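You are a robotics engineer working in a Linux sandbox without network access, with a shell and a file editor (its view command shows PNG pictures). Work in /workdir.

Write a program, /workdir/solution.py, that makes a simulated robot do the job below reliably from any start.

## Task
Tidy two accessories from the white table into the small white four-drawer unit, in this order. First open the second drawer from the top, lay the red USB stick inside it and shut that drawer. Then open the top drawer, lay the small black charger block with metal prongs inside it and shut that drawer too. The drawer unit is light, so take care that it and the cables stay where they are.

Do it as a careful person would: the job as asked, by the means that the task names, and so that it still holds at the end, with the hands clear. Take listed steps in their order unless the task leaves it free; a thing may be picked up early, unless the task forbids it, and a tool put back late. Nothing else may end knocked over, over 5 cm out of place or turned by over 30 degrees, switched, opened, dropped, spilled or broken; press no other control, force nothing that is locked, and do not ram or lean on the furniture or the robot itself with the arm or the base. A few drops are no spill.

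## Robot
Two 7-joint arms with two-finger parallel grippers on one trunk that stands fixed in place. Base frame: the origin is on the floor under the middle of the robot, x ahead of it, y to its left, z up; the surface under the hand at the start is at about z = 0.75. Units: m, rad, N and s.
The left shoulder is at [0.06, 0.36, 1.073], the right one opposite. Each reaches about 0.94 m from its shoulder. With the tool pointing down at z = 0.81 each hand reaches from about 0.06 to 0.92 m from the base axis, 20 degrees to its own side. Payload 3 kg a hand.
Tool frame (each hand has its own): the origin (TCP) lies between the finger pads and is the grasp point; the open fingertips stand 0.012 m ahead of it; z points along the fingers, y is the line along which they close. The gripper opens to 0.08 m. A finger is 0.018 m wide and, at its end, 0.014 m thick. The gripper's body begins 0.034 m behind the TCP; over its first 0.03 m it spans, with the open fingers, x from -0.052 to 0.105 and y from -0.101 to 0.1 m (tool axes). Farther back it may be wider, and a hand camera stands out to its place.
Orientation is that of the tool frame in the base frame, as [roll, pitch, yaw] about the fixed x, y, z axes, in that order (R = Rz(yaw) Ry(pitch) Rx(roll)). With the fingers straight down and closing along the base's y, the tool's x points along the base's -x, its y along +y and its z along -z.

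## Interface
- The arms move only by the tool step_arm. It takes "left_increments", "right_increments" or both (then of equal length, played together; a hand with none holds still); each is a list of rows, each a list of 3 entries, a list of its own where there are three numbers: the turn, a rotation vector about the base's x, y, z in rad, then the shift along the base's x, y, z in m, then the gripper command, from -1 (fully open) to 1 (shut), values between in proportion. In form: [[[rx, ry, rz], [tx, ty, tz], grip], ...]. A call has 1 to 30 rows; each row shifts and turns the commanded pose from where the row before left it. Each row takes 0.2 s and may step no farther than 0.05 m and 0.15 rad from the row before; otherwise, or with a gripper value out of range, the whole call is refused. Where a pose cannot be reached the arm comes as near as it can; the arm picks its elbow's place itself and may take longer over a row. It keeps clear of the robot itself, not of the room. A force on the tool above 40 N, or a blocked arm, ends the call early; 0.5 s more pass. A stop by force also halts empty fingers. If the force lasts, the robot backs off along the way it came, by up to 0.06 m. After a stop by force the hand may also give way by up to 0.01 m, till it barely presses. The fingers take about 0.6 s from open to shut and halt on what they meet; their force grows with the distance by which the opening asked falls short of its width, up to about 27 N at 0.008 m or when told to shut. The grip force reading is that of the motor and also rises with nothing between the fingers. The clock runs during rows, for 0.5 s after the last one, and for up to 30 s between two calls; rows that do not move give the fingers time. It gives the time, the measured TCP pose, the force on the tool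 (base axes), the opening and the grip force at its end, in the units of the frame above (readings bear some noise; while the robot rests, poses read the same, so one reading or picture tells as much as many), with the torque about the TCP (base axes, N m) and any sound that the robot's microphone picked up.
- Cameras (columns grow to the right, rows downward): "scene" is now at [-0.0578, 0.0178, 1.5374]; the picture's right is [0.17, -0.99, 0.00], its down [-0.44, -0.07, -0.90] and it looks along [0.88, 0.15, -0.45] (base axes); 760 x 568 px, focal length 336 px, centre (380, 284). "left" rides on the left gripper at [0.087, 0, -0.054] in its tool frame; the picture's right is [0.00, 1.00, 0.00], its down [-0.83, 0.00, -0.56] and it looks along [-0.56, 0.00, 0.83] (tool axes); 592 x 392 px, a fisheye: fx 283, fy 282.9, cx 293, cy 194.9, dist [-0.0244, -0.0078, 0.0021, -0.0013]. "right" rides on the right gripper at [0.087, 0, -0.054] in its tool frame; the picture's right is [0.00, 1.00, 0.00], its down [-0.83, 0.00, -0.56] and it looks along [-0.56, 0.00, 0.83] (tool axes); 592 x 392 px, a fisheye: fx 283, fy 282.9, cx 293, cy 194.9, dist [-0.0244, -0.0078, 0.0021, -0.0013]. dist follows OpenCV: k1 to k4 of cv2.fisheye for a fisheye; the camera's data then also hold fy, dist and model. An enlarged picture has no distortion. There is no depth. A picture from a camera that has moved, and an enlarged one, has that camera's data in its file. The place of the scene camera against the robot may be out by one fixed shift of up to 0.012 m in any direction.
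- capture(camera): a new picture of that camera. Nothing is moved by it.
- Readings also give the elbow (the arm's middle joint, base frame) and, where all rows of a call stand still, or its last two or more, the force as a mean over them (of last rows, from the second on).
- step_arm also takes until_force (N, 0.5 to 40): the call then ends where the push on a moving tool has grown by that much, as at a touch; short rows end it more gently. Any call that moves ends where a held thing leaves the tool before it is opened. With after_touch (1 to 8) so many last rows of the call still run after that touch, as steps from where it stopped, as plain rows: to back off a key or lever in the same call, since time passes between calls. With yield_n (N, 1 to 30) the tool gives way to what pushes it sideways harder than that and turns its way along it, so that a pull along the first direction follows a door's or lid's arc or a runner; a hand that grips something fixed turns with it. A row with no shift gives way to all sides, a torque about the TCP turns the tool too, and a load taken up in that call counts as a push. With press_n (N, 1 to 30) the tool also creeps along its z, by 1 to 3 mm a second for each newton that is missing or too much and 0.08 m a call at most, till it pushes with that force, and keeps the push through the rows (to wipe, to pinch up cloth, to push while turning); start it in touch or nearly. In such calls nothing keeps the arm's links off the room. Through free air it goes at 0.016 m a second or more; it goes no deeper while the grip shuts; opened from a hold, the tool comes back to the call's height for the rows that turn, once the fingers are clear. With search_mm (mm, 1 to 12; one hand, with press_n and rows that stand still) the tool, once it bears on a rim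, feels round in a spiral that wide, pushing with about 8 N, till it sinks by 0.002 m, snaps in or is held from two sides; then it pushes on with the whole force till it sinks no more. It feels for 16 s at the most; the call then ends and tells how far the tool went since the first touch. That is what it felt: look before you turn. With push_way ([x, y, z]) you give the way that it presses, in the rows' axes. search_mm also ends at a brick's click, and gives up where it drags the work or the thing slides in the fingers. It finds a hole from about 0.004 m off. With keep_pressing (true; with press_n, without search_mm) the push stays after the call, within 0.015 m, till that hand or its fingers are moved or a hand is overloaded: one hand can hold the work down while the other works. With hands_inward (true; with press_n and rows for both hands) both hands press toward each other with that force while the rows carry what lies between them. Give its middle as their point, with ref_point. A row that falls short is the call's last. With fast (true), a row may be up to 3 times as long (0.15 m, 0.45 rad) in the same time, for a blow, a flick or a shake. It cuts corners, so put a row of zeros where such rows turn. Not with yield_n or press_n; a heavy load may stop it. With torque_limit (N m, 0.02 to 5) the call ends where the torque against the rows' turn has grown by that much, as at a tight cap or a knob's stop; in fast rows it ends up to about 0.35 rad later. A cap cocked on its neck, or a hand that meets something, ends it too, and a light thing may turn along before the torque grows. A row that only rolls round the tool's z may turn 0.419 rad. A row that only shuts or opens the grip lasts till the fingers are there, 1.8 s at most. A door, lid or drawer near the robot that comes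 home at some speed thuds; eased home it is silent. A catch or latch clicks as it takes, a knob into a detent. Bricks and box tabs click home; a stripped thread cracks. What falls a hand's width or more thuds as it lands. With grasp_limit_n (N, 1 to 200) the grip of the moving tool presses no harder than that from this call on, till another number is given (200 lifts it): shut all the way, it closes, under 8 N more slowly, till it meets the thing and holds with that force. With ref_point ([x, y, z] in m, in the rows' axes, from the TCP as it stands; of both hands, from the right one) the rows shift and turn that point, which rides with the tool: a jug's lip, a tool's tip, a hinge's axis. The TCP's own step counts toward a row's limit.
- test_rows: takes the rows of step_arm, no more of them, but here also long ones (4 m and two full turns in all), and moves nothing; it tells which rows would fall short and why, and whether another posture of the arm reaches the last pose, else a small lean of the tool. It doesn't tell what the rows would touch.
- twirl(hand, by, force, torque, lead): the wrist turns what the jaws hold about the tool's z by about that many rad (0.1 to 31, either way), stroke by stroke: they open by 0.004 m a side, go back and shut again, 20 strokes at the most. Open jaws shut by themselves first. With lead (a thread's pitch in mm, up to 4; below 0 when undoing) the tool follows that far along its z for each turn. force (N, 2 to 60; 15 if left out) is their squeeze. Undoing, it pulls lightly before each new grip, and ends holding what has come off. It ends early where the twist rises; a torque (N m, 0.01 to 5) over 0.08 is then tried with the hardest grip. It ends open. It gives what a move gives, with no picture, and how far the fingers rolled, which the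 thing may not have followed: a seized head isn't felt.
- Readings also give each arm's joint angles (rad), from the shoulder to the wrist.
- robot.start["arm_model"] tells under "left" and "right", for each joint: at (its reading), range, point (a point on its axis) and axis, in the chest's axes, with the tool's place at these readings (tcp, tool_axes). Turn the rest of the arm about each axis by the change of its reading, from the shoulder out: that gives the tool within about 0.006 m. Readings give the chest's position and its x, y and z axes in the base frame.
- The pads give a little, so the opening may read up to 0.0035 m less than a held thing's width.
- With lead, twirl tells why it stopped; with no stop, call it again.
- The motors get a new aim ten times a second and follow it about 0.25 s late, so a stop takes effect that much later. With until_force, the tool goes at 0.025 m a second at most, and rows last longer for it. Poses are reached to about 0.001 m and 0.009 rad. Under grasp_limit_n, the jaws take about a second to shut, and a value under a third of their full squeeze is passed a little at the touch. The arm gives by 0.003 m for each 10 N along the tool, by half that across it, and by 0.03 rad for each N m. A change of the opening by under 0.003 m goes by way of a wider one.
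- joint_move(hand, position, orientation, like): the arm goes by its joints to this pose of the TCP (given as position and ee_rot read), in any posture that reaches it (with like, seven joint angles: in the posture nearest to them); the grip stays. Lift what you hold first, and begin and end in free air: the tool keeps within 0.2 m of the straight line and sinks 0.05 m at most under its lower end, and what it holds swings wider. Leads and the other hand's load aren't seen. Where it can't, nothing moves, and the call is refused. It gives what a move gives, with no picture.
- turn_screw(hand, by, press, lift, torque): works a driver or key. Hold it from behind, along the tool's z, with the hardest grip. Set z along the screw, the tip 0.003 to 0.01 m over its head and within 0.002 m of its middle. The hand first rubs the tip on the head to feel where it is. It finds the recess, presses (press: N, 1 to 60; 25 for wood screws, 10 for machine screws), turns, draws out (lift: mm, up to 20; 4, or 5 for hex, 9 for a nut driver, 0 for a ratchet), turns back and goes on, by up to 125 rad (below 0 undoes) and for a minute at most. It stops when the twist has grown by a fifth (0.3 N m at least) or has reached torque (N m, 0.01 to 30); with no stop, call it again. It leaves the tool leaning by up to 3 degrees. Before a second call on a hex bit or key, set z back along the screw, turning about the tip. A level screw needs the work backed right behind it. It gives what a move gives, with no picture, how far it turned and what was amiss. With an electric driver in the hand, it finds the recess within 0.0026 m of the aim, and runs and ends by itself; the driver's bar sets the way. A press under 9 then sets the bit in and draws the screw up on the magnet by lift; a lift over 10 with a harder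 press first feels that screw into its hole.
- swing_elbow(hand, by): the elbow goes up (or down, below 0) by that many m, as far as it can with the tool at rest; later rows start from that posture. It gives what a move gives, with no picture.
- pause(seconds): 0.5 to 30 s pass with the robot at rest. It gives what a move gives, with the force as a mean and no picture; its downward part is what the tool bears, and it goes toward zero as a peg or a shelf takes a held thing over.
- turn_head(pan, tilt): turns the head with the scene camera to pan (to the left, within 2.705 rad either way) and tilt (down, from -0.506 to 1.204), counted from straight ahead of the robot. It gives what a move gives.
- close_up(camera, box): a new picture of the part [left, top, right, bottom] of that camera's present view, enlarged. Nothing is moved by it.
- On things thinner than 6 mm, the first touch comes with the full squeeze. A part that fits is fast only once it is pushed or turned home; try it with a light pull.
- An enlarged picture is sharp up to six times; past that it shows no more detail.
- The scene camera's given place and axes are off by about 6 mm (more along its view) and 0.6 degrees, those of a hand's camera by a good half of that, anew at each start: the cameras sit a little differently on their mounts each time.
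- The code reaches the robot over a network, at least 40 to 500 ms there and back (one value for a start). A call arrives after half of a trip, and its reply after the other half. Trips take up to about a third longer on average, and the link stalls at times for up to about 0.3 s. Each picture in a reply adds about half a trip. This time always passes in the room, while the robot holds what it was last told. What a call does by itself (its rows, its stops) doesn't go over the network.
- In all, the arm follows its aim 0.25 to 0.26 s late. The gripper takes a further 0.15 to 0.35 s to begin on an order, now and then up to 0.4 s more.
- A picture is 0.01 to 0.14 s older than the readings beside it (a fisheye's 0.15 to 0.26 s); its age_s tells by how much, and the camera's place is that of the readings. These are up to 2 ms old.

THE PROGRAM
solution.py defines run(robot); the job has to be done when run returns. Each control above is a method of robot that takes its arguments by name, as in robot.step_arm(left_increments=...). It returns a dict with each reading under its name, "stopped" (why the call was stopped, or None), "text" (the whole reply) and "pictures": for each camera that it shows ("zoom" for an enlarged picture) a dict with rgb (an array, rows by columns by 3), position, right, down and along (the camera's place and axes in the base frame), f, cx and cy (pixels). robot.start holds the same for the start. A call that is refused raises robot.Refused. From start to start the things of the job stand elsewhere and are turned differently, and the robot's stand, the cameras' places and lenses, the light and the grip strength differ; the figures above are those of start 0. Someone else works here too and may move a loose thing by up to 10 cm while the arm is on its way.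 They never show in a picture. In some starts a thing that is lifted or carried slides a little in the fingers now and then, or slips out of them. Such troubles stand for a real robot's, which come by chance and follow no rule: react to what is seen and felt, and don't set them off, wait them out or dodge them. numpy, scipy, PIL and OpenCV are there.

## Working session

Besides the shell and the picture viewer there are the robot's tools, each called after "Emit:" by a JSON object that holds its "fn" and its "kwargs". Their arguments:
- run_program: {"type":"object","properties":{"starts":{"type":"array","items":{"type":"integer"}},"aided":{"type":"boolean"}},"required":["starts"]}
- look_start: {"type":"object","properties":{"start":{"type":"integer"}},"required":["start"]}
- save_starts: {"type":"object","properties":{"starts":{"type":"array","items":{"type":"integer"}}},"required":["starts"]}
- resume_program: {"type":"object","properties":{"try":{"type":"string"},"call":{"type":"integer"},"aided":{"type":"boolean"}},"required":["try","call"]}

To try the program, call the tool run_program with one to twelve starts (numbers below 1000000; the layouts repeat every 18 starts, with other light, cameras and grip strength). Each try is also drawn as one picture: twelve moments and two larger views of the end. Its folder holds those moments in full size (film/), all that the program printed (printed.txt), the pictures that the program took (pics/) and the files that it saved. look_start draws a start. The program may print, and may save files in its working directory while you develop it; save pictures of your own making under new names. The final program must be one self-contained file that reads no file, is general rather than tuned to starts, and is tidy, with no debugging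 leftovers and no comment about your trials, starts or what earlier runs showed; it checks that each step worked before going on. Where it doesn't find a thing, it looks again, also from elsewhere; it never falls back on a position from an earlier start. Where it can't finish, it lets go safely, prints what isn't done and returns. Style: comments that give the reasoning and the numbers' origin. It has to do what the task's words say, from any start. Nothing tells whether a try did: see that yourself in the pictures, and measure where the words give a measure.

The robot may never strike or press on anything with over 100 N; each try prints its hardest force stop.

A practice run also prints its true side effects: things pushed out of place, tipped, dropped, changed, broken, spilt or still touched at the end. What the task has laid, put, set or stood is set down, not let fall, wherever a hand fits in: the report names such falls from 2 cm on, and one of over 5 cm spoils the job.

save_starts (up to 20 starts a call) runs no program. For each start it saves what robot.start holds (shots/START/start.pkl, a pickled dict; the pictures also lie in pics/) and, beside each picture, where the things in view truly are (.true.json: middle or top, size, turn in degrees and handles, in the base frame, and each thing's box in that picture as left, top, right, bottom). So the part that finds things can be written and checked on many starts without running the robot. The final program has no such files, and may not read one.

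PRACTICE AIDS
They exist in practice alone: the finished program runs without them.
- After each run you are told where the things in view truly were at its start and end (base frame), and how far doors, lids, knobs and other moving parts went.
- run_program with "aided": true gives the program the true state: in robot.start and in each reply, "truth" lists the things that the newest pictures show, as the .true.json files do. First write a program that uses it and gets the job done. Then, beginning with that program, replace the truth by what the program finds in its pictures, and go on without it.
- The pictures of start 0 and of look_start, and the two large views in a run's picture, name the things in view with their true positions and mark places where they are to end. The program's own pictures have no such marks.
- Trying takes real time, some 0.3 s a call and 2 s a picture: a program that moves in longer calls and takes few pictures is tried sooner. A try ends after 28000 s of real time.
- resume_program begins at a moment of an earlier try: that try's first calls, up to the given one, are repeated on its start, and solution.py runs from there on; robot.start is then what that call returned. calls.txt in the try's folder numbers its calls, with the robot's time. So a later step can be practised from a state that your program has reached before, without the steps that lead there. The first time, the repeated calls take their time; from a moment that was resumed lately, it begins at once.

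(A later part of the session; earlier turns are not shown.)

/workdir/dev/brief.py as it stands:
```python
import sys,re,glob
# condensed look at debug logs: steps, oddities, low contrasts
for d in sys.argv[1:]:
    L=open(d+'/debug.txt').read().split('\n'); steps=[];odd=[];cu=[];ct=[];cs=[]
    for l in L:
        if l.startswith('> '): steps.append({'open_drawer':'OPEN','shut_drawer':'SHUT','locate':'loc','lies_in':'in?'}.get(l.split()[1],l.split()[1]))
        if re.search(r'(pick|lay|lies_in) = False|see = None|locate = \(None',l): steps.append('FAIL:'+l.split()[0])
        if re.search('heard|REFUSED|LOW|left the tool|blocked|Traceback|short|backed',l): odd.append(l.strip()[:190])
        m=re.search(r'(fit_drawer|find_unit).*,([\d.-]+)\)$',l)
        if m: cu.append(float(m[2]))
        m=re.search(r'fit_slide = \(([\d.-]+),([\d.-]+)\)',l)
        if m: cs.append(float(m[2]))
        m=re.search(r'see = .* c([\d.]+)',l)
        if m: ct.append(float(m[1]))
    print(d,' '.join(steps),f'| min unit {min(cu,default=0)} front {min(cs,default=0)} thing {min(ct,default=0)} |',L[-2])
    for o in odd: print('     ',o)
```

```bash
cd /workdir; python3 dev/brief.py runs/022_* | cut -c1-400; cat src/build.sh; wc -l src/*.py
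```

```text
runs/022_start100 loc slide loc OPEN loc pick lay FAIL:lay in? FAIL:lies_in loc pick FAIL:pick loc pick lay in? SHUT loc OPEN loc pick lay in? SHUT SHUT | min unit 0.876 front 0 thing 0.6 | calls 155 low 0.848 elbow y 0.36 real 570
      [53] r [ 858.7 -223.7  900.8] w0.0 F[-0.1, 0.7, 0.0] [] t129.8  stopped in row 6 (right hand): the held thing left the tool; the commanded pose is now the measured one
runs/022_start101 loc slide loc OPEN loc pick lay in? SHUT loc OPEN loc pick lay in? SHUT SHUT | min unit 0.651 front 0 thing 0.57 | calls 134 low 0.795 elbow y 0.36 real 530
runs/022_start102 loc OPEN loc pick lay in? SHUT loc OPEN loc pick lay in? SHUT SHUT | min unit 0.705 front 0 thing 0.64 | calls 121 low 0.857 elbow y 0.38 real 449
      [59] l [860.5  93.1 891.7] w0.1 F[-1.0, -0.1, 0.1] [] t136.7  heard: thud
runs/022_start103 loc OPEN loc pick lay in? SHUT loc OPEN loc pick lay in? SHUT SHUT | min unit 0.902 front 0 thing 0.6 | calls 121 low 0.858 elbow y 0.36 real 456
runs/022_start104 loc slide loc OPEN loc pick lay in? SHUT loc OPEN loc pick lay in? SHUT SHUT | min unit 0.855 front 0 thing 0.58 | calls 134 low 0.795 elbow y 0.42 real 575
runs/022_start105 loc slide loc OPEN loc pick lay in? SHUT loc OPEN loc pick lay in? SHUT SHUT | min unit 0.905 front 0 thing 0.56 | calls 135 low 0.83 elbow y 0.38 real 556
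runs/022_start106 loc slide loc OPEN loc pick lay in? SHUT loc OPEN loc pick lay in? SHUT SHUT | min unit 0.768 front 0 thing 0.57 | calls 135 low 0.849 elbow y 0.42 real 571
runs/022_start107 loc slide loc OPEN loc pick lay in? SHUT loc OPEN loc pick lay in? SHUT SHUT | min unit 0.8340661 front 0 thing 0.56 | calls 134 low 0.848 elbow y 0.36 real 562
      [72] r [860.7  -6.3 890.5] w0.0 F[0.0, 0.0, 0.3] [] t210.7  heard: thud
      [126] r [859.2  -8.5 943.5] w0.1 F[0.5, 0.1, 0.4] [] t364.6  heard: thud
runs/022_start108 loc slide loc OPEN loc pick lay in? SHUT loc OPEN loc pick FAIL:pick loc pick FAIL:pick loc pick FAIL:pick loc slide loc OPEN loc pick lay FAIL:lay in? FAIL:lies_in loc slide FAIL:see loc slide loc OPEN loc pick lay in? SHUT SHUT | min unit 0.871 front 0 thing 0.21 | calls 232 low 0.849 elbow y 0.39 real 928
      [106] l [800.1  79.4 797.9] w0.2 F[-0.6, -0.5, 0.1] [] t262.5  stopped in row 6 (left hand): the held thing left the tool; the commanded pose is now the measured one
      [115] l [801.4  74.2 797.4] w0.1 F[-0.2, 0.3, -1.1] [] t286.4  stopped in row 6 (left hand): the held thing left the tool; the commanded pose is now the measured one
      [124] l [801.   74.4 799.1] w0.0 F[0.6, -0.2, 0.9] [] t310.1  stopped in row 6 (left hand): the held thing left the tool; the commanded pose is now the measured one
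      [156] l [787.7  83.6 964.5] w0.2 F[-0.1, 0.8, 0.7] [] t403.1  heard: thud|stopped in row 10 (left hand): the held thing left the tool; the commanded pose is now the measured one
runs/022_start109 loc slide loc OPEN loc pick lay in? SHUT loc OPEN loc pick lay in? SHUT SHUT | min unit 0.472 front 0 thing 0.53 | calls 134 low 0.857 elbow y 0.36 real 563
runs/022_start110 loc slide loc OPEN loc pick lay FAIL:lay in? FAIL:lies_in loc pick lay in? SHUT loc OPEN loc pick lay in? SHUT SHUT | min unit 0.752 front 0 thing 0.5 | calls 152 low 0.811 elbow y 0.36 real 571
      [54] r [ 834.8 -249.   892.8] w0.2 F[0.0, -0.8, 1.1] [] t130.3  stopped in row 6 (right hand): the held thing left the tool; the commanded pose is now the measured one
      [90] l [808.   43.3 890.7] w0.0 F[0.6, 0.6, 0.4] [] t217.2  heard: thud
runs/022_start111 loc OPEN loc pick lay in? SHUT loc OPEN loc pick lay in? SHUT SHUT | min unit 0.836 front 0 thing 0.62 | calls 121 low 0.86 elbow y 0.36 real 458
      [59] r [861.   -6.3 890.7] w0.3 F[-0.3, 0.7, -0.3] [] t142.9  heard: thud
#!/bin/bash
cd /workdir/src; cat a_head.py b_see.py c_things.py d_plan.py e_arm.py f_job.py > ../solution.py
[ "$1" = final ] || cat z_debug.py >> ../solution.py
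python3 -c "exec(open('/workdir/solution.py').read())" && wc -l ../solution.py
   67 src/a_head.py
  260 src/b_see.py
  172 src/c_things.py
  276 src/d_plan.py
  126 src/e_arm.py
  373 src/f_job.py
   11 src/z_blind.py
   75 src/z_debug.py
   15 src/z_drop.py
 1375 total
```

```bash
cd /workdir; cat src/a_head.py src/b_see.py
```

```text
"""Put the USB stick into the second drawer and the charger into the top drawer.

The head camera finds things roughly and the hand cameras measure them. A drawer is pulled
by pinching its handle from above and below, and is pushed shut with the fingertips. A thing
that lies too far away, or in a drawer's way, is first slid along the table with one finger.
Lengths are in m and angles in rad, unless a name or comment says otherwise.
"""
import functools
import itertools
import math
from dataclasses import dataclass, field, replace

import cv2
import numpy as np
from scipy.ndimage import map_coordinates
from scipy.spatial.transform import Rotation

MM = 0.001
DEG = math.pi / 180
UP = np.array([0.0, 0.0, 1.0])
TABLE_Z = 0.75  # "about", says the robot's description; the fingers feel for the true height


class Trouble(Exception):
    """A step could not be done, even on further attempts."""


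# ----------------------------------------------------------------------------- geometry

def turn(angle):
    """Rotation about z; an array of angles gives an array of matrices."""
    c, s = np.cos(angle), np.sin(angle)
    zero, one = np.zeros_like(c), np.ones_like(c)
    return np.moveaxis(np.array([[c, -s, zero], [s, c, zero], [zero, zero, one]]), (0, 1), (-2, -1))


def along(heading):
    return np.array([math.cos(heading), math.sin(heading), 0.0])


def wrap(angle):
    return (angle + math.pi) % (2 * math.pi) - math.pi


def lattice(*axes):
    return np.array(list(itertools.product(*axes)), float)


def placed(points, poses):
    """Model points under one or many poses (x, y, z, yaw)."""
    poses = np.asarray(poses, float)
    return points @ np.swapaxes(turn(poses[..., 3]), -1, -2) + poses[..., None, :3]


def climb(score, guess, steps, halvings=4):
    """Pattern search for the top of score(), which rates many candidates at once."""
    best = np.array(guess, float)
    moves = lattice(*[(0, -step, step) if step else (0,) for step in steps])
    for _ in range(halvings + 1):
        for _ in range(8):
            values = score(best + moves)
            if values.argmax() == 0:
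                break
            best = best + moves[values.argmax()]
        moves = moves / 2
    return best, float(values.max())


# ----------------------------------------------------------------------------- pictures

class View:
    """A picture, with the camera's place and axes (rows: right, down, along)."""

    def __init__(self, picture, place=None, axes=None, tool=None):
        self.rgb = picture["rgb"]
        self.tool = tool  # TCP and rotation of the hand that carries the camera
        self.place = np.array(picture["position"] if place is None else place, float)
        self.axes = np.array([picture[k] for k in ("right", "down", "along")] if axes is None else axes, float)
        self.focal = np.array([picture["f"], picture.get("fy", picture["f"])])
        self.centre = np.array([picture["cx"], picture["cy"]]) - 0.5  # as array indices
        self.dist = picture.get("dist")

    def pixels(self, points):
        d = (np.asarray(points, float) - self.place) @ self.axes.T
        if self.dist is None:
            scale = 1 / np.maximum(d[..., 2], MM)
        else:
            radius = np.maximum(np.hypot(d[..., 0], d[..., 1]), 1e-9)
            angle = np.minimum(np.arctan2(radius, d[..., 2]), 80 * DEG)  # the lens ends before that
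            scale = angle * np.polyval([*self.dist[::-1], 1], angle ** 2) / radius
        return self.centre + self.focal * d[..., :2] * scale[..., None]

    def shows(self, points):
        """Which points are in the picture and not behind the camera's own open hand."""
        pixels = self.pixels(points)
        shown = ((pixels > 2) & (pixels < np.array(self.rgb.shape[1::-1]) - 3)).all(-1)
        sight = points - self.place
        shown &= sight @ self.axes[2] > math.cos(55 * DEG) * np.linalg.norm(sight, axis=-1)
        if self.tool is not None:
            tcp, rotation = self.tool
            camera, sight = (self.place - tcp) @ rotation, sight @ rotation
            hit = camera + sight * (camera[0] / np.maximum(-sight[..., :1], 1e-6))  # in the fingers' plane
            shown &= hit[..., 2] > np.where(np.abs(hit[..., 1]) < 0.03, -0.02, 0.02)
        return shown

    def box(self, points):
        """The part of the picture that holds these points, as close_up takes it."""
        pixels = self.pixels(points)
        size = np.array(self.rgb.shape[1::-1])
        low = np.clip(pixels.min(0), 0, size - 40)
        return [int(v) for v in (*low, *np.clip(pixels.max(0), low + 40, size))]

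    def sample(self, image, points):
        pixels = self.pixels(points)
        return map_coordinates(image, [pixels[..., 1], pixels[..., 0]], order=1, mode="nearest")

    def contrast(self, image, bright, dark):
        """Mean step from the dark to the bright points; arcsinh keeps one hard edge from ruling."""
        return np.arcsinh((self.sample(image, bright) - self.sample(image, dark)) / 0.08).mean(-1)


def log_grey(rgb, blur):
    """In logarithms a contrast is the same in any light; the 12 keeps the grain in black small."""
    grey = np.log(cv2.cvtColor(rgb, cv2.COLOR_RGB2GRAY).astype(np.float32) + 12)
    return cv2.GaussianBlur(grey, (0, 0), blur)


def edge(points, to_bright):
    """Point pairs (bright, dark) astride a line. Takes mm, gives m."""
    points = np.asarray(points, float)
    return np.array([points + to_bright, points - np.asarray(to_bright)]) * MM


def spot(points, to_bright):
    """Point pairs (bright, dark) beside and on a thin dark mark. Takes mm, gives m."""
    points = np.asarray(points, float)
    return np.array([points + to_bright, points]) * MM


def pad_edges():
    """Outline of the black finger pads of the fully open gripper, in the tool frame."""
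    edges = []
    for s in (-1, 1):
        outer, inner = 48.5 * s, 42 * s  # half the opening, plus the pad's 8.5 mm or its bevel
        edges += [edge(np.linspace((9, outer, -4), (9, outer, 8), 12), (0, 0.4 * s, 0)),
                  edge(np.linspace((8, outer - s, 10.3), (8, inner, 10.3), 12), (0, 0, 0.4)),
                  edge(np.linspace((8, outer, -5), (-7, outer, -5), 12), (0, 0.4 * s, 0)),
                  edge(np.linspace((-9, outer, -5), (-9, inner, -5), 12), (0, 0, -0.4))]
    return np.concatenate(edges, axis=1)


class Mount:
    """Where a hand camera really sits on its gripper.

    The stated place is some millimetres off, too much for a 10 mm handle. The finger pads
    are in every picture at a known place, so the camera is shifted and rolled until they fit.
    The pictures are averaged: the pads stay, and whatever lies behind them fades.
    """

    def __init__(self, picture, tcp, rotation):
        stated = View(picture)
        self.stated = View(picture, (stated.place - tcp) @ rotation, stated.axes @ rotation)
        self.place, self.axes = self.stated.place, self.stated.axes
        self.pictures = []

    def refine(self, rgb):
        self.pictures.append(rgb)
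        image = np.mean([log_grey(p, 0.9) for p in self.pictures], axis=0)
        camera = self.stated
        pads = (pad_edges() - camera.place) @ camera.axes.T

        def score(errors):  # shift along the camera's axes, and roll
            bright, dark = ((p - errors[:, None, :3]) @ turn(errors[:, 3]) @ camera.axes + camera.place
                            for p in pads)
            return (camera.sample(image, bright) - camera.sample(image, dark)).mean(-1)

        # Some three times the stated error, which is greater along the view.
        across, deep = np.arange(-8, 8.1, 0.8) * MM, np.arange(-15, 15.1, 2) * MM
        errors = lattice(across, across, deep, [0])
        seeds = errors[np.argsort(-score(errors))[:4]]
        error, _ = max((climb(score, seed, (0.4 * MM, 0.4 * MM, MM, 0.2 * DEG), 3) for seed in seeds),
                       key=lambda fit: fit[1])
        self.place = camera.place + error[:3] @ camera.axes
        self.axes = turn(error[3]).T @ camera.axes

    def view(self, picture, tcp, rotation):
        return View(picture, tcp + rotation @ self.place, self.axes @ rotation.T, (tcp, rotation))


# ----------------------------------------------------------------------------- the drawer unit
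# Its frame: origin on the table under the handles, x into the unit, y to the left, z up.
# The sizes were measured on the unit, in hand-camera pictures from several sides.

TOP, SECOND = 0, 1  # drawers, counted from the top
DRAWER_PITCH = 52.5 * MM
HANDLE_Z, RIM_Z, FLOOR_Z, UNDERSIDE_Z = 193.5 * MM, 211 * MM, 167 * MM, 160 * MM  # of the top drawer
HANDLE_TIP_X = -8 * MM
PULL = 0.14  # the runners end at 0.15, and from there on the unit would come along
WIDE_OPEN = PULL - 0.008  # still leaves room for the hand before the unit's front
UNIT_CONTRAST = 0.4  # a mean step of 3 % in brightness along its edges; stray lines give less
LABEL = np.array([[7.9, 35.3, 188.5], [11.5, 62.5, 188.5], [11.5, 62.5, 202.9], [7.9, 35.3, 202.9]])  # mm


def inside_of(slide):
    """Two corners (x, y) of the part of a drawer that lies open to the sky when it stands out so far."""
    return np.array([0.021 - slide, -0.067]), np.array([0.005, 0.067])


def label_edges(reach):
    """Pairs `reach` mm either side of the outline of the dark label on the top drawer."""
    outward = [(0, 0, -reach), (0, reach, 0), (0, 0, reach), (0, -reach, 0)]
    return np.concatenate([edge(np.linspace(LABEL[i], LABEL[(i + 1) % 4], 12)[1:-1], outward[i])
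                           for i in range(4)], axis=1)


def drawer_edges(drawer):
    """What shows on a drawer's front: its bowed lip and the dark roots of its handle."""
    y = np.linspace(-68, 68, 24)
    edges = [edge(np.c_[8.6 + 4.6 * (y / 70) ** 2, y, np.full(24, 209.4)], (0, 0, 0.6))]
    for side, beside in itertools.product((-1, 1), ((0, 2.5, 0), (0, -2.5, 0), (0, 0, 3.5))):
        edges.append(spot([(14.7, 19.6 * side, z) for z in (201.5, 202.5)], beside))
    if drawer == TOP:
        edges.append(label_edges(0.6))
    return np.concatenate(edges, axis=1) - drawer * DRAWER_PITCH * UP


def frame_edges():
    """What shows on the frame: the cap's lower edge, the posts, the slits between the drawers."""
    edges = [edge(np.linspace((10.8, -68, 215.5), (10.8, 68, 215.5), 30), (0, 0, 0.6))]
    edges += [edge(np.linspace((16.9, 73 * s, 10), (16.9, 73 * s, 205), 30), (0, 0.6 * s, 0)) for s in (-1, 1)]
    edges += [spot(np.linspace((17.4, -21, z), (17.4, 21, z), 8), (0, 0, beside))
              for z in (55.7, 108.2, 160.7) for beside in (-2, 2)]
    return np.concatenate(edges, axis=1)


@dataclass
class Unit:
    pose: np.ndarray  # x, y, z, yaw
    slides: dict = field(default_factory=dict)  # how far the open drawers stand out

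    def point(self, x, y, z):
        return placed(np.array([[x, y, z]]), self.pose)[0]

    def local(self, points):
        return (points - self.pose[:3]) @ turn(self.pose[3])

    def edges(self, view, without=None):
        """All its point pairs but those of one drawer, and those that an open drawer hides from the view."""
        fronts = {d: drawer_edges(d) - (self.slides.get(d, 0), 0, 0) for d in range(4) if d != without}
        edges = np.concatenate([frame_edges(), *fronts.values()], axis=1)
        sights = np.linspace(placed(edges[0], self.pose), view.place, 20)[4:]
        return edges[:, self.distance(sights).min(0) > 0]

    def opened(self, drawer):
        return replace(self, slides={drawer: PULL})

    def distance(self, points):
        """From each point to the unit, taking an open drawer as a solid block."""
        boxes = [((0.008, -0.078, 0), (0.235, 0.078, 0.229)), ((HANDLE_TIP_X, -0.022, 0), (0.02, 0.022, 0.205))]
        for drawer, slide in self.slides.items():
            bottom, rim = UNDERSIDE_Z - drawer * DRAWER_PITCH, RIM_Z - drawer * DRAWER_PITCH
            boxes += [((0.005 - slide, -0.074, bottom), (0.02, 0.074, rim)),
                      ((HANDLE_TIP_X - slide, -0.022, bottom), (0.02, 0.022, rim))]
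        local = self.local(points)
        return np.min([np.linalg.norm(local - np.clip(local, low, high), axis=-1) for low, high in boxes], axis=0)


def fit_unit(view, guess, without=None):
    """Slide the unit's edges onto the picture from a near guess. Gives the unit and its contrast."""
    edges = guess.edges(view, without)

    def scorer(blur, pairs):
        image = log_grey(view.rgb, blur)
        return lambda poses: view.contrast(image, *(placed(points, poses) for points in pairs))

    # The edges are so fine that only a blurred picture leads to them from afar.
    rough, sharp = scorer(2.0, edges[:, ::2]), scorer(1.0, edges)
    span, steps = np.arange(-9, 9.1, 3) * MM, np.array([MM, MM, MM, DEG])
    poses = guess.pose + lattice(span, span, span, np.arange(-8, 9, 4) * DEG)
    leads = [climb(rough, seed, 1.5 * steps, 1) for seed in poses[np.argsort(-rough(poses))[:4]]]
    seeds = [guess.pose] + [pose for pose, _ in sorted(leads, key=lambda fit: -fit[1])[:2]]
    pose, contrast = max((climb(sharp, seed, steps, 3) for seed in seeds), key=lambda fit: fit[1])
    return replace(guess, pose=pose), contrast


def find_unit(view, low, high, slides):
    """Search the table between two corners for the unit, by way of its label."""
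    image = log_grey(view.rgb, 2.0)
    xs, ys = (np.arange(a, b, 3 * MM) for a, b in zip(low, high))
    poses = lattice(xs, ys, [TABLE_Z], [0])
    pulled = (slides.get(TOP, 0), 0, 0)
    bright, dark = (placed(p[::2] - pulled, poses) for p in label_edges(3.5))
    steps = view.sample(image, bright) - view.sample(image, dark)
    darkness = steps.reshape(len(poses), 4, -1).mean(-1).min(-1)  # a label is dark toward all four sides
    middle = LABEL.mean(0) * MM - pulled
    guesses = []
    for _ in range(6):
        peak = poses[darkness.argmax()]
        darkness[np.linalg.norm(poses - peak, axis=1) < 0.02] = -np.inf
        # The label fixes a line of sight; the distance along it and the unit's yaw are still open.
        sight = peak[:3] + middle - view.place
        sight /= np.linalg.norm(sight)
        shifts = lattice(np.arange(-0.03, 0.031, 0.005), np.arange(-30, 31, 3) * DEG)
        tries = np.c_[peak[:3] + middle + shifts[:, :1] * sight - turn(shifts[:, 1]) @ middle, shifts[:, 1]]
        values = view.contrast(image, *(placed(points, tries) for points in Unit(peak, slides).edges(view)))
        guesses.append((values.max(), tries[values.argmax()]))
    guesses.sort(key=lambda guess: -guess[0])
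    return max((fit_unit(view, Unit(pose, slides)) for _, pose in guesses[:2]), key=lambda fit: fit[1])


def fit_drawer(view, guess, drawer):
    """Fit the unit, and then slide one drawer's front onto the picture. Gives the unit and its contrast.

    The first fit presumes nothing about that drawer. But past an open one little else shows,
    so then a second fit takes in its front as well, where it was left.
    """
    image = log_grey(view.rgb, 1.0)
    slides = np.arange(-4, 152, 0.5) * MM
    fits = []
    for without in (drawer, None) if guess.slides else (drawer,):
        pose = fit_unit(view, guess, without)[0].pose
        poses = pose - slides[:, None] * np.r_[along(pose[3]), 0]
        front = view.contrast(image, *(placed(points, poses) for points in drawer_edges(drawer)))
        unit = Unit(pose, {drawer: float(slides[front.argmax()])})
        fits.append((unit, view.contrast(image, *(placed(points, pose) for points in unit.edges(view))), front.max()))
    unit, whole, front = max(fits, key=lambda fit: fit[1])
    return unit, min(whole, front)
```

```bash
cd /workdir; cat src/c_things.py src/d_plan.py
```

```text
# ----------------------------------------------------------------------------- the loose things

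def redness(rgb):
    """About 1 on the stick and 0.1 on the warm-lit table; purple and brown stay low."""
    logs = np.log(rgb.astype(np.float32) + 12)
    return logs[..., 0] - logs[..., 1:].max(-1)


def blackness(rgb):
    """High only where all three colours are dark, so not on deep purple, green or red."""
    cast = np.median(rgb[::4, ::4], axis=(0, 1)) + 1  # most of any view is white table or wall
    return -np.log((rgb * (cast.max() / cast)).max(-1) + 12).astype(np.float32)


@dataclass(frozen=True)
class Thing:
    name: str
    paint: object  # turns a picture into one on which the thing's body is bright
    shapes: tuple  # the body's length, width and height, for each way it can lie
    rounding: float  # radius of the body's edges
    tail: float  # plug or prongs, beyond one end of the body
    tip_z: float  # height of the fingertips over the table when they grip it
    skews: tuple  # degrees by which the jaws may be askew; they turn the thing as they shut


# The sizes were measured on the things, in hand-camera pictures and between the jaws.
STICK = Thing("red USB stick", redness, shapes=((45 * MM, 18 * MM, 9 * MM),),
              rounding=2.5 * MM, tail=14 * MM, tip_z=1 * MM, skews=(0, 10, 20, 30))
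# Standing 6 mm out of the fingers, the block reaches a drawer's floor while the hand clears the rim.
CHARGER = Thing("black charger", blackness, shapes=((42 * MM, 36 * MM, 24 * MM), (42 * MM, 24 * MM, 36 * MM)),
                rounding=5 * MM, tail=20 * MM, tip_z=6 * MM, skews=(0,))
# Contrasts are logarithms of brightness ratios. Even in shadow both things stand out by 0.5 or more.
CLEAR_CONTRAST = 0.38  # more than purple print, or the floor between a chair's slats
FAINT_CONTRAST = 0.2  # enough as a hint, or where the thing is already known to lie


@dataclass
class Sighting:
    thing: Thing
    pose: np.ndarray  # x, y, z of the surface under the body's middle; yaw of its length
    shape: tuple
    contrast: float
    view: View

    @property
    def place(self):
        return self.pose[:3]

    def points(self):
        """The space that it takes. The tail is counted at both ends, so its side does not matter."""
        length, width, height = self.shape
        half = length / 2 + self.thing.tail
        return placed(lattice(np.linspace(-half, half, 7), (-width / 2, width / 2), (0, height)), self.pose)


def outline(view, poses, shape, rounding, reach):
    """Points `reach` inside and outside a rounded box's outline: (2, poses, 4 sides, points, 3).

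    A side that faces the camera ends at its lower edge, one that faces away at its upper edge.
    """
    core = np.array(shape) / 2 - rounding
    normals = np.array([[1, 0, 0], [0, 1, 0], [-1, 0, 0], [0, -1, 0]], float)
    rotations = np.swapaxes(turn(poses[:, 3]), -1, -2)
    middles = placed(normals * core + UP * shape[2] / 2, poses)
    ways = np.cross(UP, normals) @ rotations
    outward = np.cross(ways, view.place - middles)
    outward /= np.linalg.norm(outward, axis=-1, keepdims=True)
    middles += np.sign(outward[..., 2:]) * core[2] * UP
    spread = np.linspace(-0.85, 0.85, 8)[:, None] * core[[1, 0, 1, 0], None, None]
    lines = middles[:, :, None] + spread * ways[:, :, None]
    return np.array([lines + (rounding + r) * outward[:, :, None] for r in (-reach, reach)])


def plane(low, high, z, step):
    xs, ys = (np.arange(a, b, step) for a, b in zip(low, high))
    return np.stack(np.broadcast_arrays(xs[:, None], ys[None], z), axis=-1)


def fit_thing(view, image, thing, place):
    """Lay the thing's outline on the picture near a place. None if it is no match."""
    length, width, height = thing.shapes[0]
    ring = np.array([along(a) for a in np.arange(0, 360, 15) * DEG])
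    body, ground = (np.percentile(view.sample(image, place + radius * ring + UP * height / 2), 65)
                    for radius in (0.35 * width, length))
    if body - ground < FAINT_CONTRAST:
        return None
    # Between these levels lies the outline; lettering, highlights and most shadows lie beyond them.
    levels = np.clip(image, *(ground + (body - ground) * np.array([0.3, 0.75])))

    def sides(picture, poses, shape, reach):
        return view.sample(picture, outline(view, poses, shape, thing.rounding, reach))

    def rough(poses, shape):
        return np.subtract(*sides(levels, poses, shape, 3 * MM)).mean((1, 2))

    def sharp(poses, shape):  # a shadow at its foot can be as dark as the thing, but never as sharp
        steps = np.subtract(*sides(image, poses, shape, 0.8 * MM))
        return np.arcsinh(steps / 0.1).mean((1, 2)) + 3 * rough(poses, shape) / (body - ground)

    span = np.linspace(-0.7, 0.7, 9) * height  # that shadow draws the first guess off by up to so much
    poses = np.r_[place, 0] + lattice(span, span, [0], np.arange(0, 180, 10) * DEG)
    fits = []
    for shape in thing.shapes:
        values = rough(poses, shape)
        # A nearly square block fits almost as well a quarter turn on, so both are refined.
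        alike = np.cos(2 * (poses[:, 3] - poses[values.argmax(), 3])) > 0
        for half in (alike, ~alike):
            seed, _ = climb(lambda p: rough(p, shape), poses[half][values[half].argmax()], (MM, MM, 0, 4 * DEG), 0)
            fits.append((*climb(lambda p: sharp(p, shape), seed, (MM, MM, 0, 3 * DEG), 2), shape))
    pose, _, shape = max(fits, key=lambda fit: fit[1])
    # The real thing stands out on all four sides; a gap or a shadow is open somewhere.
    inside, outside = np.median(sides(image, pose[None], shape, 4 * MM)[:, 0], axis=-1)
    contrast = float(min(body - ground, *(inside - outside), min(body, *inside) - np.sort(outside)[-2]))
    whole = view.shows(outline(view, pose[None], shape, thing.rounding, 0)).mean() > 0.8
    return Sighting(thing, pose, shape, contrast, view) if whole and contrast >= FAINT_CONTRAST else None


def find_things(view, thing, low, high):
    """Matches for the thing on the table between two corners, the best first."""
    image = cv2.GaussianBlur(thing.paint(view.rgb), (0, 0), 0.8)
    step = 2 * MM
    _, width, height = thing.shapes[0]
    grid = plane(low, high, TABLE_Z + height / 2, step)
    top_view = view.sample(image, grid)
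    sigma = width / 3 / step
    blobs = cv2.GaussianBlur(top_view, (0, 0), sigma) - cv2.GaussianBlur(top_view, (0, 0), 2 * sigma)
    blobs[(blobs < cv2.dilate(blobs, np.ones((9, 9)))) | ~view.shows(grid)] = 0
    peaks = [i for i in np.argsort(-blobs, axis=None)[:10] if blobs.flat[i] > 0.04]
    sightings = [fit_thing(view, image, thing, np.r_[grid.reshape(-1, 3)[i, :2], TABLE_Z]) for i in peaks]
    return sorted(filter(None, sightings), key=lambda sighting: -sighting.contrast)


def share_in_drawer(view, thing, unit, drawer):
    """How much of the thing shows inside an open drawer, as a share of its top face.

    The drawer is white and otherwise empty, so colour is enough, even where a wall hides a part.
    """
    length, width, height = thing.shapes[0]
    low, high = inside_of(unit.slides[drawer])
    step = 2 * MM
    grid = plane(low, high, FLOOR_Z - drawer * DRAWER_PITCH + height, step)
    paint = view.sample(thing.paint(view.rgb), placed(grid, unit.pose))
    sights = unit.local(view.place) - grid
    at_rim = (grid + sights * (RIM_Z - FLOOR_Z - height) / sights[..., 2:])[..., :2]
    seen = ((at_rim > low) & (at_rim < high)).all(-1)
    coloured = paint - np.median(paint) > 0.5  # more than the shade of a wall
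    return (seen & coloured).sum() * step ** 2 / (length * width)


class FreeTable:
    """How much bare table there is round each spot near a thing.

    White cables on a white table show only by their fine shadows, so any fine detail counts
    as in the way: cables, plugs, the table's edge, and whatever the picture does not show.
    """
    SPAN, STEP = 0.22, 1 * MM

    def __init__(self, sighting):
        view = sighting.view
        self.corner = sighting.place[:2] - self.SPAN
        grid = plane(self.corner, self.corner + 2 * self.SPAN, sighting.place[2] + 3 * MM, self.STEP)
        top_view = view.sample(log_grey(view.rgb, 0.7), grid)
        detail = np.abs(cv2.GaussianBlur(top_view, (0, 0), 1) - cv2.GaussianBlur(top_view, (0, 0), 3))
        taken = (cv2.blur(detail, (5, 5)) > 0.02) | ~view.shows(grid)
        own = np.linalg.norm(grid - sighting.place, axis=-1) < sighting.shape[0] / 2 + sighting.thing.tail + 0.012
        self.room = cv2.distanceTransform((~taken | own).astype(np.uint8), cv2.DIST_L2, 3) * self.STEP

    def room_at(self, points):
        indices = (np.asarray(points)[..., :2] - self.corner) / self.STEP
        return map_coordinates(self.room, np.moveaxis(indices, -1, 0), order=0)


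# ----------------------------------------------------------------------------- the hand and its ways

@dataclass(frozen=True)
class Pose:
    """A hand's pose. Blending these angles, unlike matrices, never winds the wrist the wrong way."""
    tcp: np.ndarray
    heading: float  # of the fingers, seen from above
    pitch: float  # of the fingers below level
    spin: float = 0.0  # about the fingers; at 0 the jaws close level, with the camera underneath

    @property
    def rotation(self):
        c, s = math.cos(self.pitch), math.sin(self.pitch)
        return turn(self.heading) @ np.array([[-s, 0, c], [0, 1, 0], [-c, 0, -s]]) @ turn(self.spin)

    @property
    def angles(self):
        return np.array([self.heading, self.pitch, self.spin])

    def moved(self, shift):
        return replace(self, tcp=self.tcp + shift)

    def at_height(self, z):
        return self.moved(UP * (z - self.tcp[2]))

    def bringing(self, tool_point, target):
        """The same attitude, with a point of the tool at the target."""
        return replace(self, tcp=target - self.rotation @ tool_point)

    def carries(self, tool_points):
        return self.tcp + tool_points @ self.rotation.T

    def toward(self, other, share):
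        return Pose(self.tcp + share * (other.tcp - self.tcp), *(self.angles + share * (other.angles - self.angles)))

    def steps_to(self, other, shift, angle):
        return max(1, math.ceil(np.linalg.norm(other.tcp - self.tcp) / shift),
                   math.ceil(np.abs(other.angles - self.angles).sum() / angle))


def shell(low, high):
    """Points at most 14 mm apart on the faces of a box. Takes mm, gives m."""
    points = lattice(*[np.linspace(a, b, math.ceil(abs(b - a) / 14) + 1) for a, b in zip(low, high)])
    return points[(np.isclose(points, low) | np.isclose(points, high)).any(1)] * MM


# In the tool frame, from the robot's description and from pictures of the hand: the gripper's
# body, the box at its back, the camera, and the last link of the arm.
BODY = np.vstack([shell((-20, -101, -110), (20, 101, -34)), shell((-52, -15, -83), (-20, 15, -46)),
                  shell((72, -21, -83), (96, 21, -50)), shell((20, -21, -95), (108, 21, -65)),
                  shell((-40, -40, -220), (40, 40, -110))])
CAMERA = np.array([0.087, 0, -0.054])
FULL_OPENING = 0.08
# The wrist's centre lies 0.207 behind the TCP and 0.088 aside, and at most 0.719 from the shoulder.
WRIST_BACK, WRIST_ASIDE, WRIST_REACH = 0.207, 0.088, 0.716
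WRIST_BULGE, WRIST_RADIUS = 0.085, 0.045  # its housing: a capsule along the joint's axis, on the arm's inner side
CABLE_HEIGHT = 0.014  # two cables, one across the other
DRAWER_CLEARING = 0.07  # the lift that takes fingers and load from a drawer's floor well over its rim
MARGIN = 0.01  # kept from the unit: a touch cannot be felt, as it slides at under 1 N


@functools.lru_cache
def fingers(opening):
    half = opening / 2 / MM
    return np.vstack([shell((-9, s * half, -34), (9, s * (half + 14), 12)) for s in (-1, 1)]
                     + [shell((-9, s * half, -34), (9, s * (half + 25), -22)) for s in (-1, 1)])


def hand(opening):
    return np.vstack([BODY, fingers(opening)])


OPEN_HAND = hand(FULL_OPENING)
FINGERTIP = np.array([0, 0, 0.012])


class Planner:
    """Chooses poses for one arm that it reaches and that keep the hand off unit, table and cables."""

    def __init__(self, sign):
        self.sign = sign  # 1 for the left arm, -1 for the right, which is its mirror image
        self.shoulder = np.array([0.06, 0.36 * sign, 1.073])

    def bearing(self, point):
        return math.atan2(point[1] - self.shoulder[1], point[0] - self.shoulder[0])

    def wrist(self, pose):
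        """The wrist's centre and its joint's axis. A stretched arm bends in one plane with the fingers."""
        axis = pose.rotation[:, 2]
        back = pose.tcp - WRIST_BACK * axis
        hinge = np.cross(back - self.shoulder, axis)
        hinge /= np.linalg.norm(hinge)
        return back - WRIST_ASIDE * np.cross(axis, hinge), hinge

    def reaches(self, pose, spare=0.0):
        return np.linalg.norm(self.wrist(pose)[0] - self.shoulder) <= WRIST_REACH - spare

    def housing(self, pose):
        """Points in the core of the wrist's housing and of the end of the forearm."""
        centre, hinge = self.wrist(pose)
        wrist = np.linspace(centre, centre - self.sign * WRIST_BULGE * hinge, 4)
        return np.vstack([wrist + share * (self.shoulder - centre) for share in (0, 0.08, 0.16)])

    def underside(self, pose):
        """Height over the table of the lowest part of wrist and hand, the fingers left out."""
        return min(self.housing(pose)[:, 2].min() - WRIST_RADIUS, pose.carries(BODY)[:, 2].min()) - TABLE_Z

    def gap(self, pose, points, unit):
        """From the unit to the nearest of some points of the tool, or to the wrist if that is nearer."""
        return min(unit.distance(pose.carries(points)).min(), unit.distance(self.housing(pose)).min() - WRIST_RADIUS)

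    def clear(self, poses, points, unit, margin=MARGIN):
        return all(self.gap(pose, points, unit) > margin for pose in poses)

    def route(self, start, goal, points, unit):
        """Waypoints to the goal: straight if that is clear, else a short way round, above or before the unit."""
        def room(pose):
            return min(self.gap(pose, points, unit), pose.carries(points)[:, 2].min() - TABLE_Z - CABLE_HEIGHT)

        def length(path):
            return sum(np.linalg.norm(b.tcp - a.tcp) for a, b in zip([start] + path, path))

        def cost(path):
            least = wanted
            for a, b in zip([start] + path, path):
                count = a.steps_to(b, 0.015, 0.15)
                for pose in (a.toward(b, i / count) for i in range(1, count + 1)):
                    least = min(least, room(pose))
                    if least < min(MARGIN, wanted) or not self.reaches(pose, -3 * MM):
                        return np.inf
            return length(path) + 5 * (wanted - least)  # twice the margin is worth 5 cm more of the way

        wanted = min(2 * MARGIN, room(start), room(goal)) - MM
        heights = np.arange(min(start.tcp[2], goal.tcp[2]), 1.15, 0.015)
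        detours = [[end.at_height(max(height, end.tcp[2])).moved(-back * along(self.bearing(end.tcp)))
                    for end in (start, goal)] + [goal]
                   for back, height in lattice((0, 0.02, 0.05, 0.1, 0.2), heights)]
        best_cost, best = np.inf, None
        for path in sorted([[goal], *detours], key=length):
            if length(path) >= best_cost:
                break
            best_cost, best = min((best_cost, best), (cost(path), path), key=lambda option: option[0])
        if best is None or room(goal) < MARGIN / 2:
            raise Trouble("there is no clear way for the hand")
        return best

    def lookouts(self, place, unit):
        """Poses from which the camera sees a place on the table: the nearest from each of three sides."""
        poses = {}
        for height, back, swing in itertools.product((0.11, 0.2, 0.29), (0.03, 0.07, 0.12, 0.18), (0, -30, 30)):
            heading = self.bearing(place) + swing * DEG * self.sign
            pose = Pose(place + UP * height - back * along(heading), heading, 72 * DEG)
            sight = np.linspace(pose.carries(CAMERA), place, 25)
            if (swing not in poses and self.reaches(pose, 5 * MM) and unit.distance(sight).min() > MARGIN
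                    and self.gap(pose, OPEN_HAND, unit) > 3 * MARGIN):
                poses[swing] = pose
        return list(poses.values())

    def grip(self, sighting, unit, spare=0.0):
        """The best way to grip a thing across its width, from above: (cost, pose, opening) or None.

        The hand leans only about the line along which the jaws close, so that both fingertips
        are equally low. Leaning adds reach; over 25 degrees the camera would brush the cables.
        """
        thing, width = sighting.thing, sighting.shape[1]
        bearing = self.bearing(sighting.place)
        skews = {side * skew for skew in thing.skews for side in (-1, 1)}
        options = []
        for skew, end, lean in itertools.product(skews, (0, 180), range(0, 26, 5)):
            swing = wrap(sighting.pose[3] + (skew + end) * DEG - bearing)
            if abs(swing) <= 100 * DEG:  # as far as the last joint turns both ways
                options.append((abs(skew) / 20 + abs(lean - 5) / 15 + abs(swing) / math.pi, skew, swing, lean))
        for cost, skew, swing, lean in sorted(options):
            pose = Pose(sighting.place, bearing + swing, (90 - lean) * DEG)
            pose = pose.moved(UP * (thing.tip_z + sighting.place[2] - pose.carries(FINGERTIP)[2]))
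            if not self.reaches(pose, spare):
                continue
            opening = width + 0.02 + 0.03 * abs(math.sin(skew * DEG))  # 10 mm spare on either side
            column = (pose.moved(UP * lift) for lift in np.arange(0, 0.2, 0.04))
            if self.clear(column, hand(opening), unit, MARGIN + spare):
                return cost, pose, opening
        return None

    def touch(self, point, unit, margin, spent):
        """The steepest pose with one open finger's tip on a point and the rest clear of table and unit.

        With the camera on top the hand can lie flat, and swung outward, its inner finger reaches
        farther than the TCP does. A slight spin keeps the other finger in the air.
        """
        for pitch, swing in itertools.product((60, 55, 50, 45, 42, 39, 36), (20, 30, 10, 40, 0, 55)):
            pose = Pose(point, self.bearing(point) + self.sign * swing * DEG, pitch * DEG, self.sign * 184 * DEG)
            pose = pose.bringing(self.pusher, point)
            if (self.reaches(pose, -spent) and self.underside(pose) > margin
                    and self.clear([pose, pose.moved(UP * 0.03)], OPEN_HAND, unit, margin)
                    and self.clear([self.hover(pose)], OPEN_HAND, unit)):
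                return pose
        return None

    @staticmethod
    def hover(touch):
        """Where to take a last look before a touch; any nearer, the finger would hide the thing."""
        return touch.moved(UP * 0.01 - 0.07 * touch.rotation[:, 2])

    @property
    def pusher(self):
        return np.array([-0.009, 0.048 * self.sign, 0.012])  # the lower edge of that fingertip

    def slide(self, sighting, unit, opened):
        """Poses at the start and end of sliding a thing to where it can be gripped, or None."""
        length, width, height = sighting.shape
        axes = turn(sighting.pose[3])
        corner = axes @ (np.sign((self.shoulder - sighting.place) @ axes) * (length / 2, width / 2 - 2.5 * MM, 0))
        # Pressed in its middle it keeps its direction. Only if that is too far is it pressed toward
        # its nearest corner, with less margin and the last millimetres of the arm's reach spent.
        for share, margin, spent in ((0, CABLE_HEIGHT, 0), (0.3, CABLE_HEIGHT, 0), (0.3, 8 * MM, MM),
                                     (0.6, 5 * MM, 2 * MM), (0.8, 5 * MM, 2.5 * MM), (0.95, 3.5 * MM, 2.5 * MM)):
            contact = sighting.place + UP * height + share * corner
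            start = self.touch(contact, unit, margin, spent)
            if start:
                break
        else:
            return None
        table = FreeTable(sighting)
        options = []
        for distance, heading in itertools.product(np.arange(0.02, 0.19, 0.01), np.arange(0, 360, 10) * DEG):
            shift = distance * along(heading)
            room = table.room_at(np.linspace(sighting.place, sighting.place + shift, 12))
            # The open fingers need 45 mm round the thing's middle, the thing itself 30 mm on its way.
            crowding = max(0, 0.045 - room[-1]) + np.maximum(0, 0.03 - room).mean()
            options.append((15 * distance + 150 * crowding, tuple(shift)))
        best_cost, best = np.inf, None
        for cost, shift in sorted(options):
            if cost >= best_cost:
                break
            grip = self.grip(replace(sighting, pose=sighting.pose + (*shift, 0)), opened, spare=6 * MM)
            if grip is None or cost + grip[0] >= best_cost:
                continue
            end = replace(start, pitch=max(start.pitch, 55 * DEG)).bringing(self.pusher, contact + shift)
            swept = [start.toward(end, share) for share in np.linspace(0.2, 1, 5)] + [end.moved(UP * 0.03)]
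            if self.reaches(end) and self.clear(swept, OPEN_HAND, unit, min(margin, MARGIN)):
                best_cost, best = cost + grip[0], (start, end)
        return best

    def lay(self, load, opening, unit, drawer):
        """The pose that holds a load (tool frame) lowest in the open drawer, or None.

        The gripper's body is wider than the drawer and must stay over the rim, which leaves the
        fingertips a few millimetres above the floor. Nothing may press on the drawer: the unit would tip.
        """
        slide = unit.slides[drawer]
        rim, floor = RIM_Z - drawer * DRAWER_PITCH, FLOOR_Z - drawer * DRAWER_PITCH
        low, high = inside_of(slide)
        spots = lattice(np.arange(0.04 - slide, -0.03, 0.005), np.arange(-0.04, 0.041, 0.005))
        bearing = self.bearing(unit.point(-slide / 2, 0, 0))
        options = []
        for swing, lean in itertools.product(range(-50, 51, 10), np.arange(0, 26, 2.5)):
            attitude = Pose(np.zeros(3), bearing + swing * DEG, (90 - lean) * DEG)
            body, inserted, middle = (attitude.carries(points) @ turn(unit.pose[3]) for points in
                                      (BODY, np.vstack([load, fingers(opening)]), load.mean(0)))
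            body = body[body[:, 2] < 0.045]
            flat = spots[:, None] + body[:, :2]
            over = (flat[..., 0] > -slide - MARGIN) & (np.abs(flat[..., 1]) < 0.074 + MARGIN)
            heights = np.maximum(rim + 3 * MM - np.where(over, body[:, 2], 1).min(1),
                                 floor + 2 * MM - inserted[:, 2].min())
            rooms = np.minimum(spots + inserted[:, :2].min(0) - low, high - spots - inserted[:, :2].max(0)).min(1)
            options += [(z + middle[2] - 0.5 * min(room, 0.012) + 2e-5 * abs(swing), (*spot, z), attitude)
                        for spot, z, room in zip(spots, heights, rooms) if room > 4 * MM]
        cabinet = replace(unit, slides={})
        for _, spot, attitude in sorted(options, key=lambda option: option[0]):
            pose = replace(attitude, tcp=unit.point(*spot))
            if (self.reaches(pose, 2 * MM) and self.reaches(pose.moved(UP * DRAWER_CLEARING))
                    and self.gap(pose, BODY, cabinet) > MARGIN):
                return pose
        return None
```

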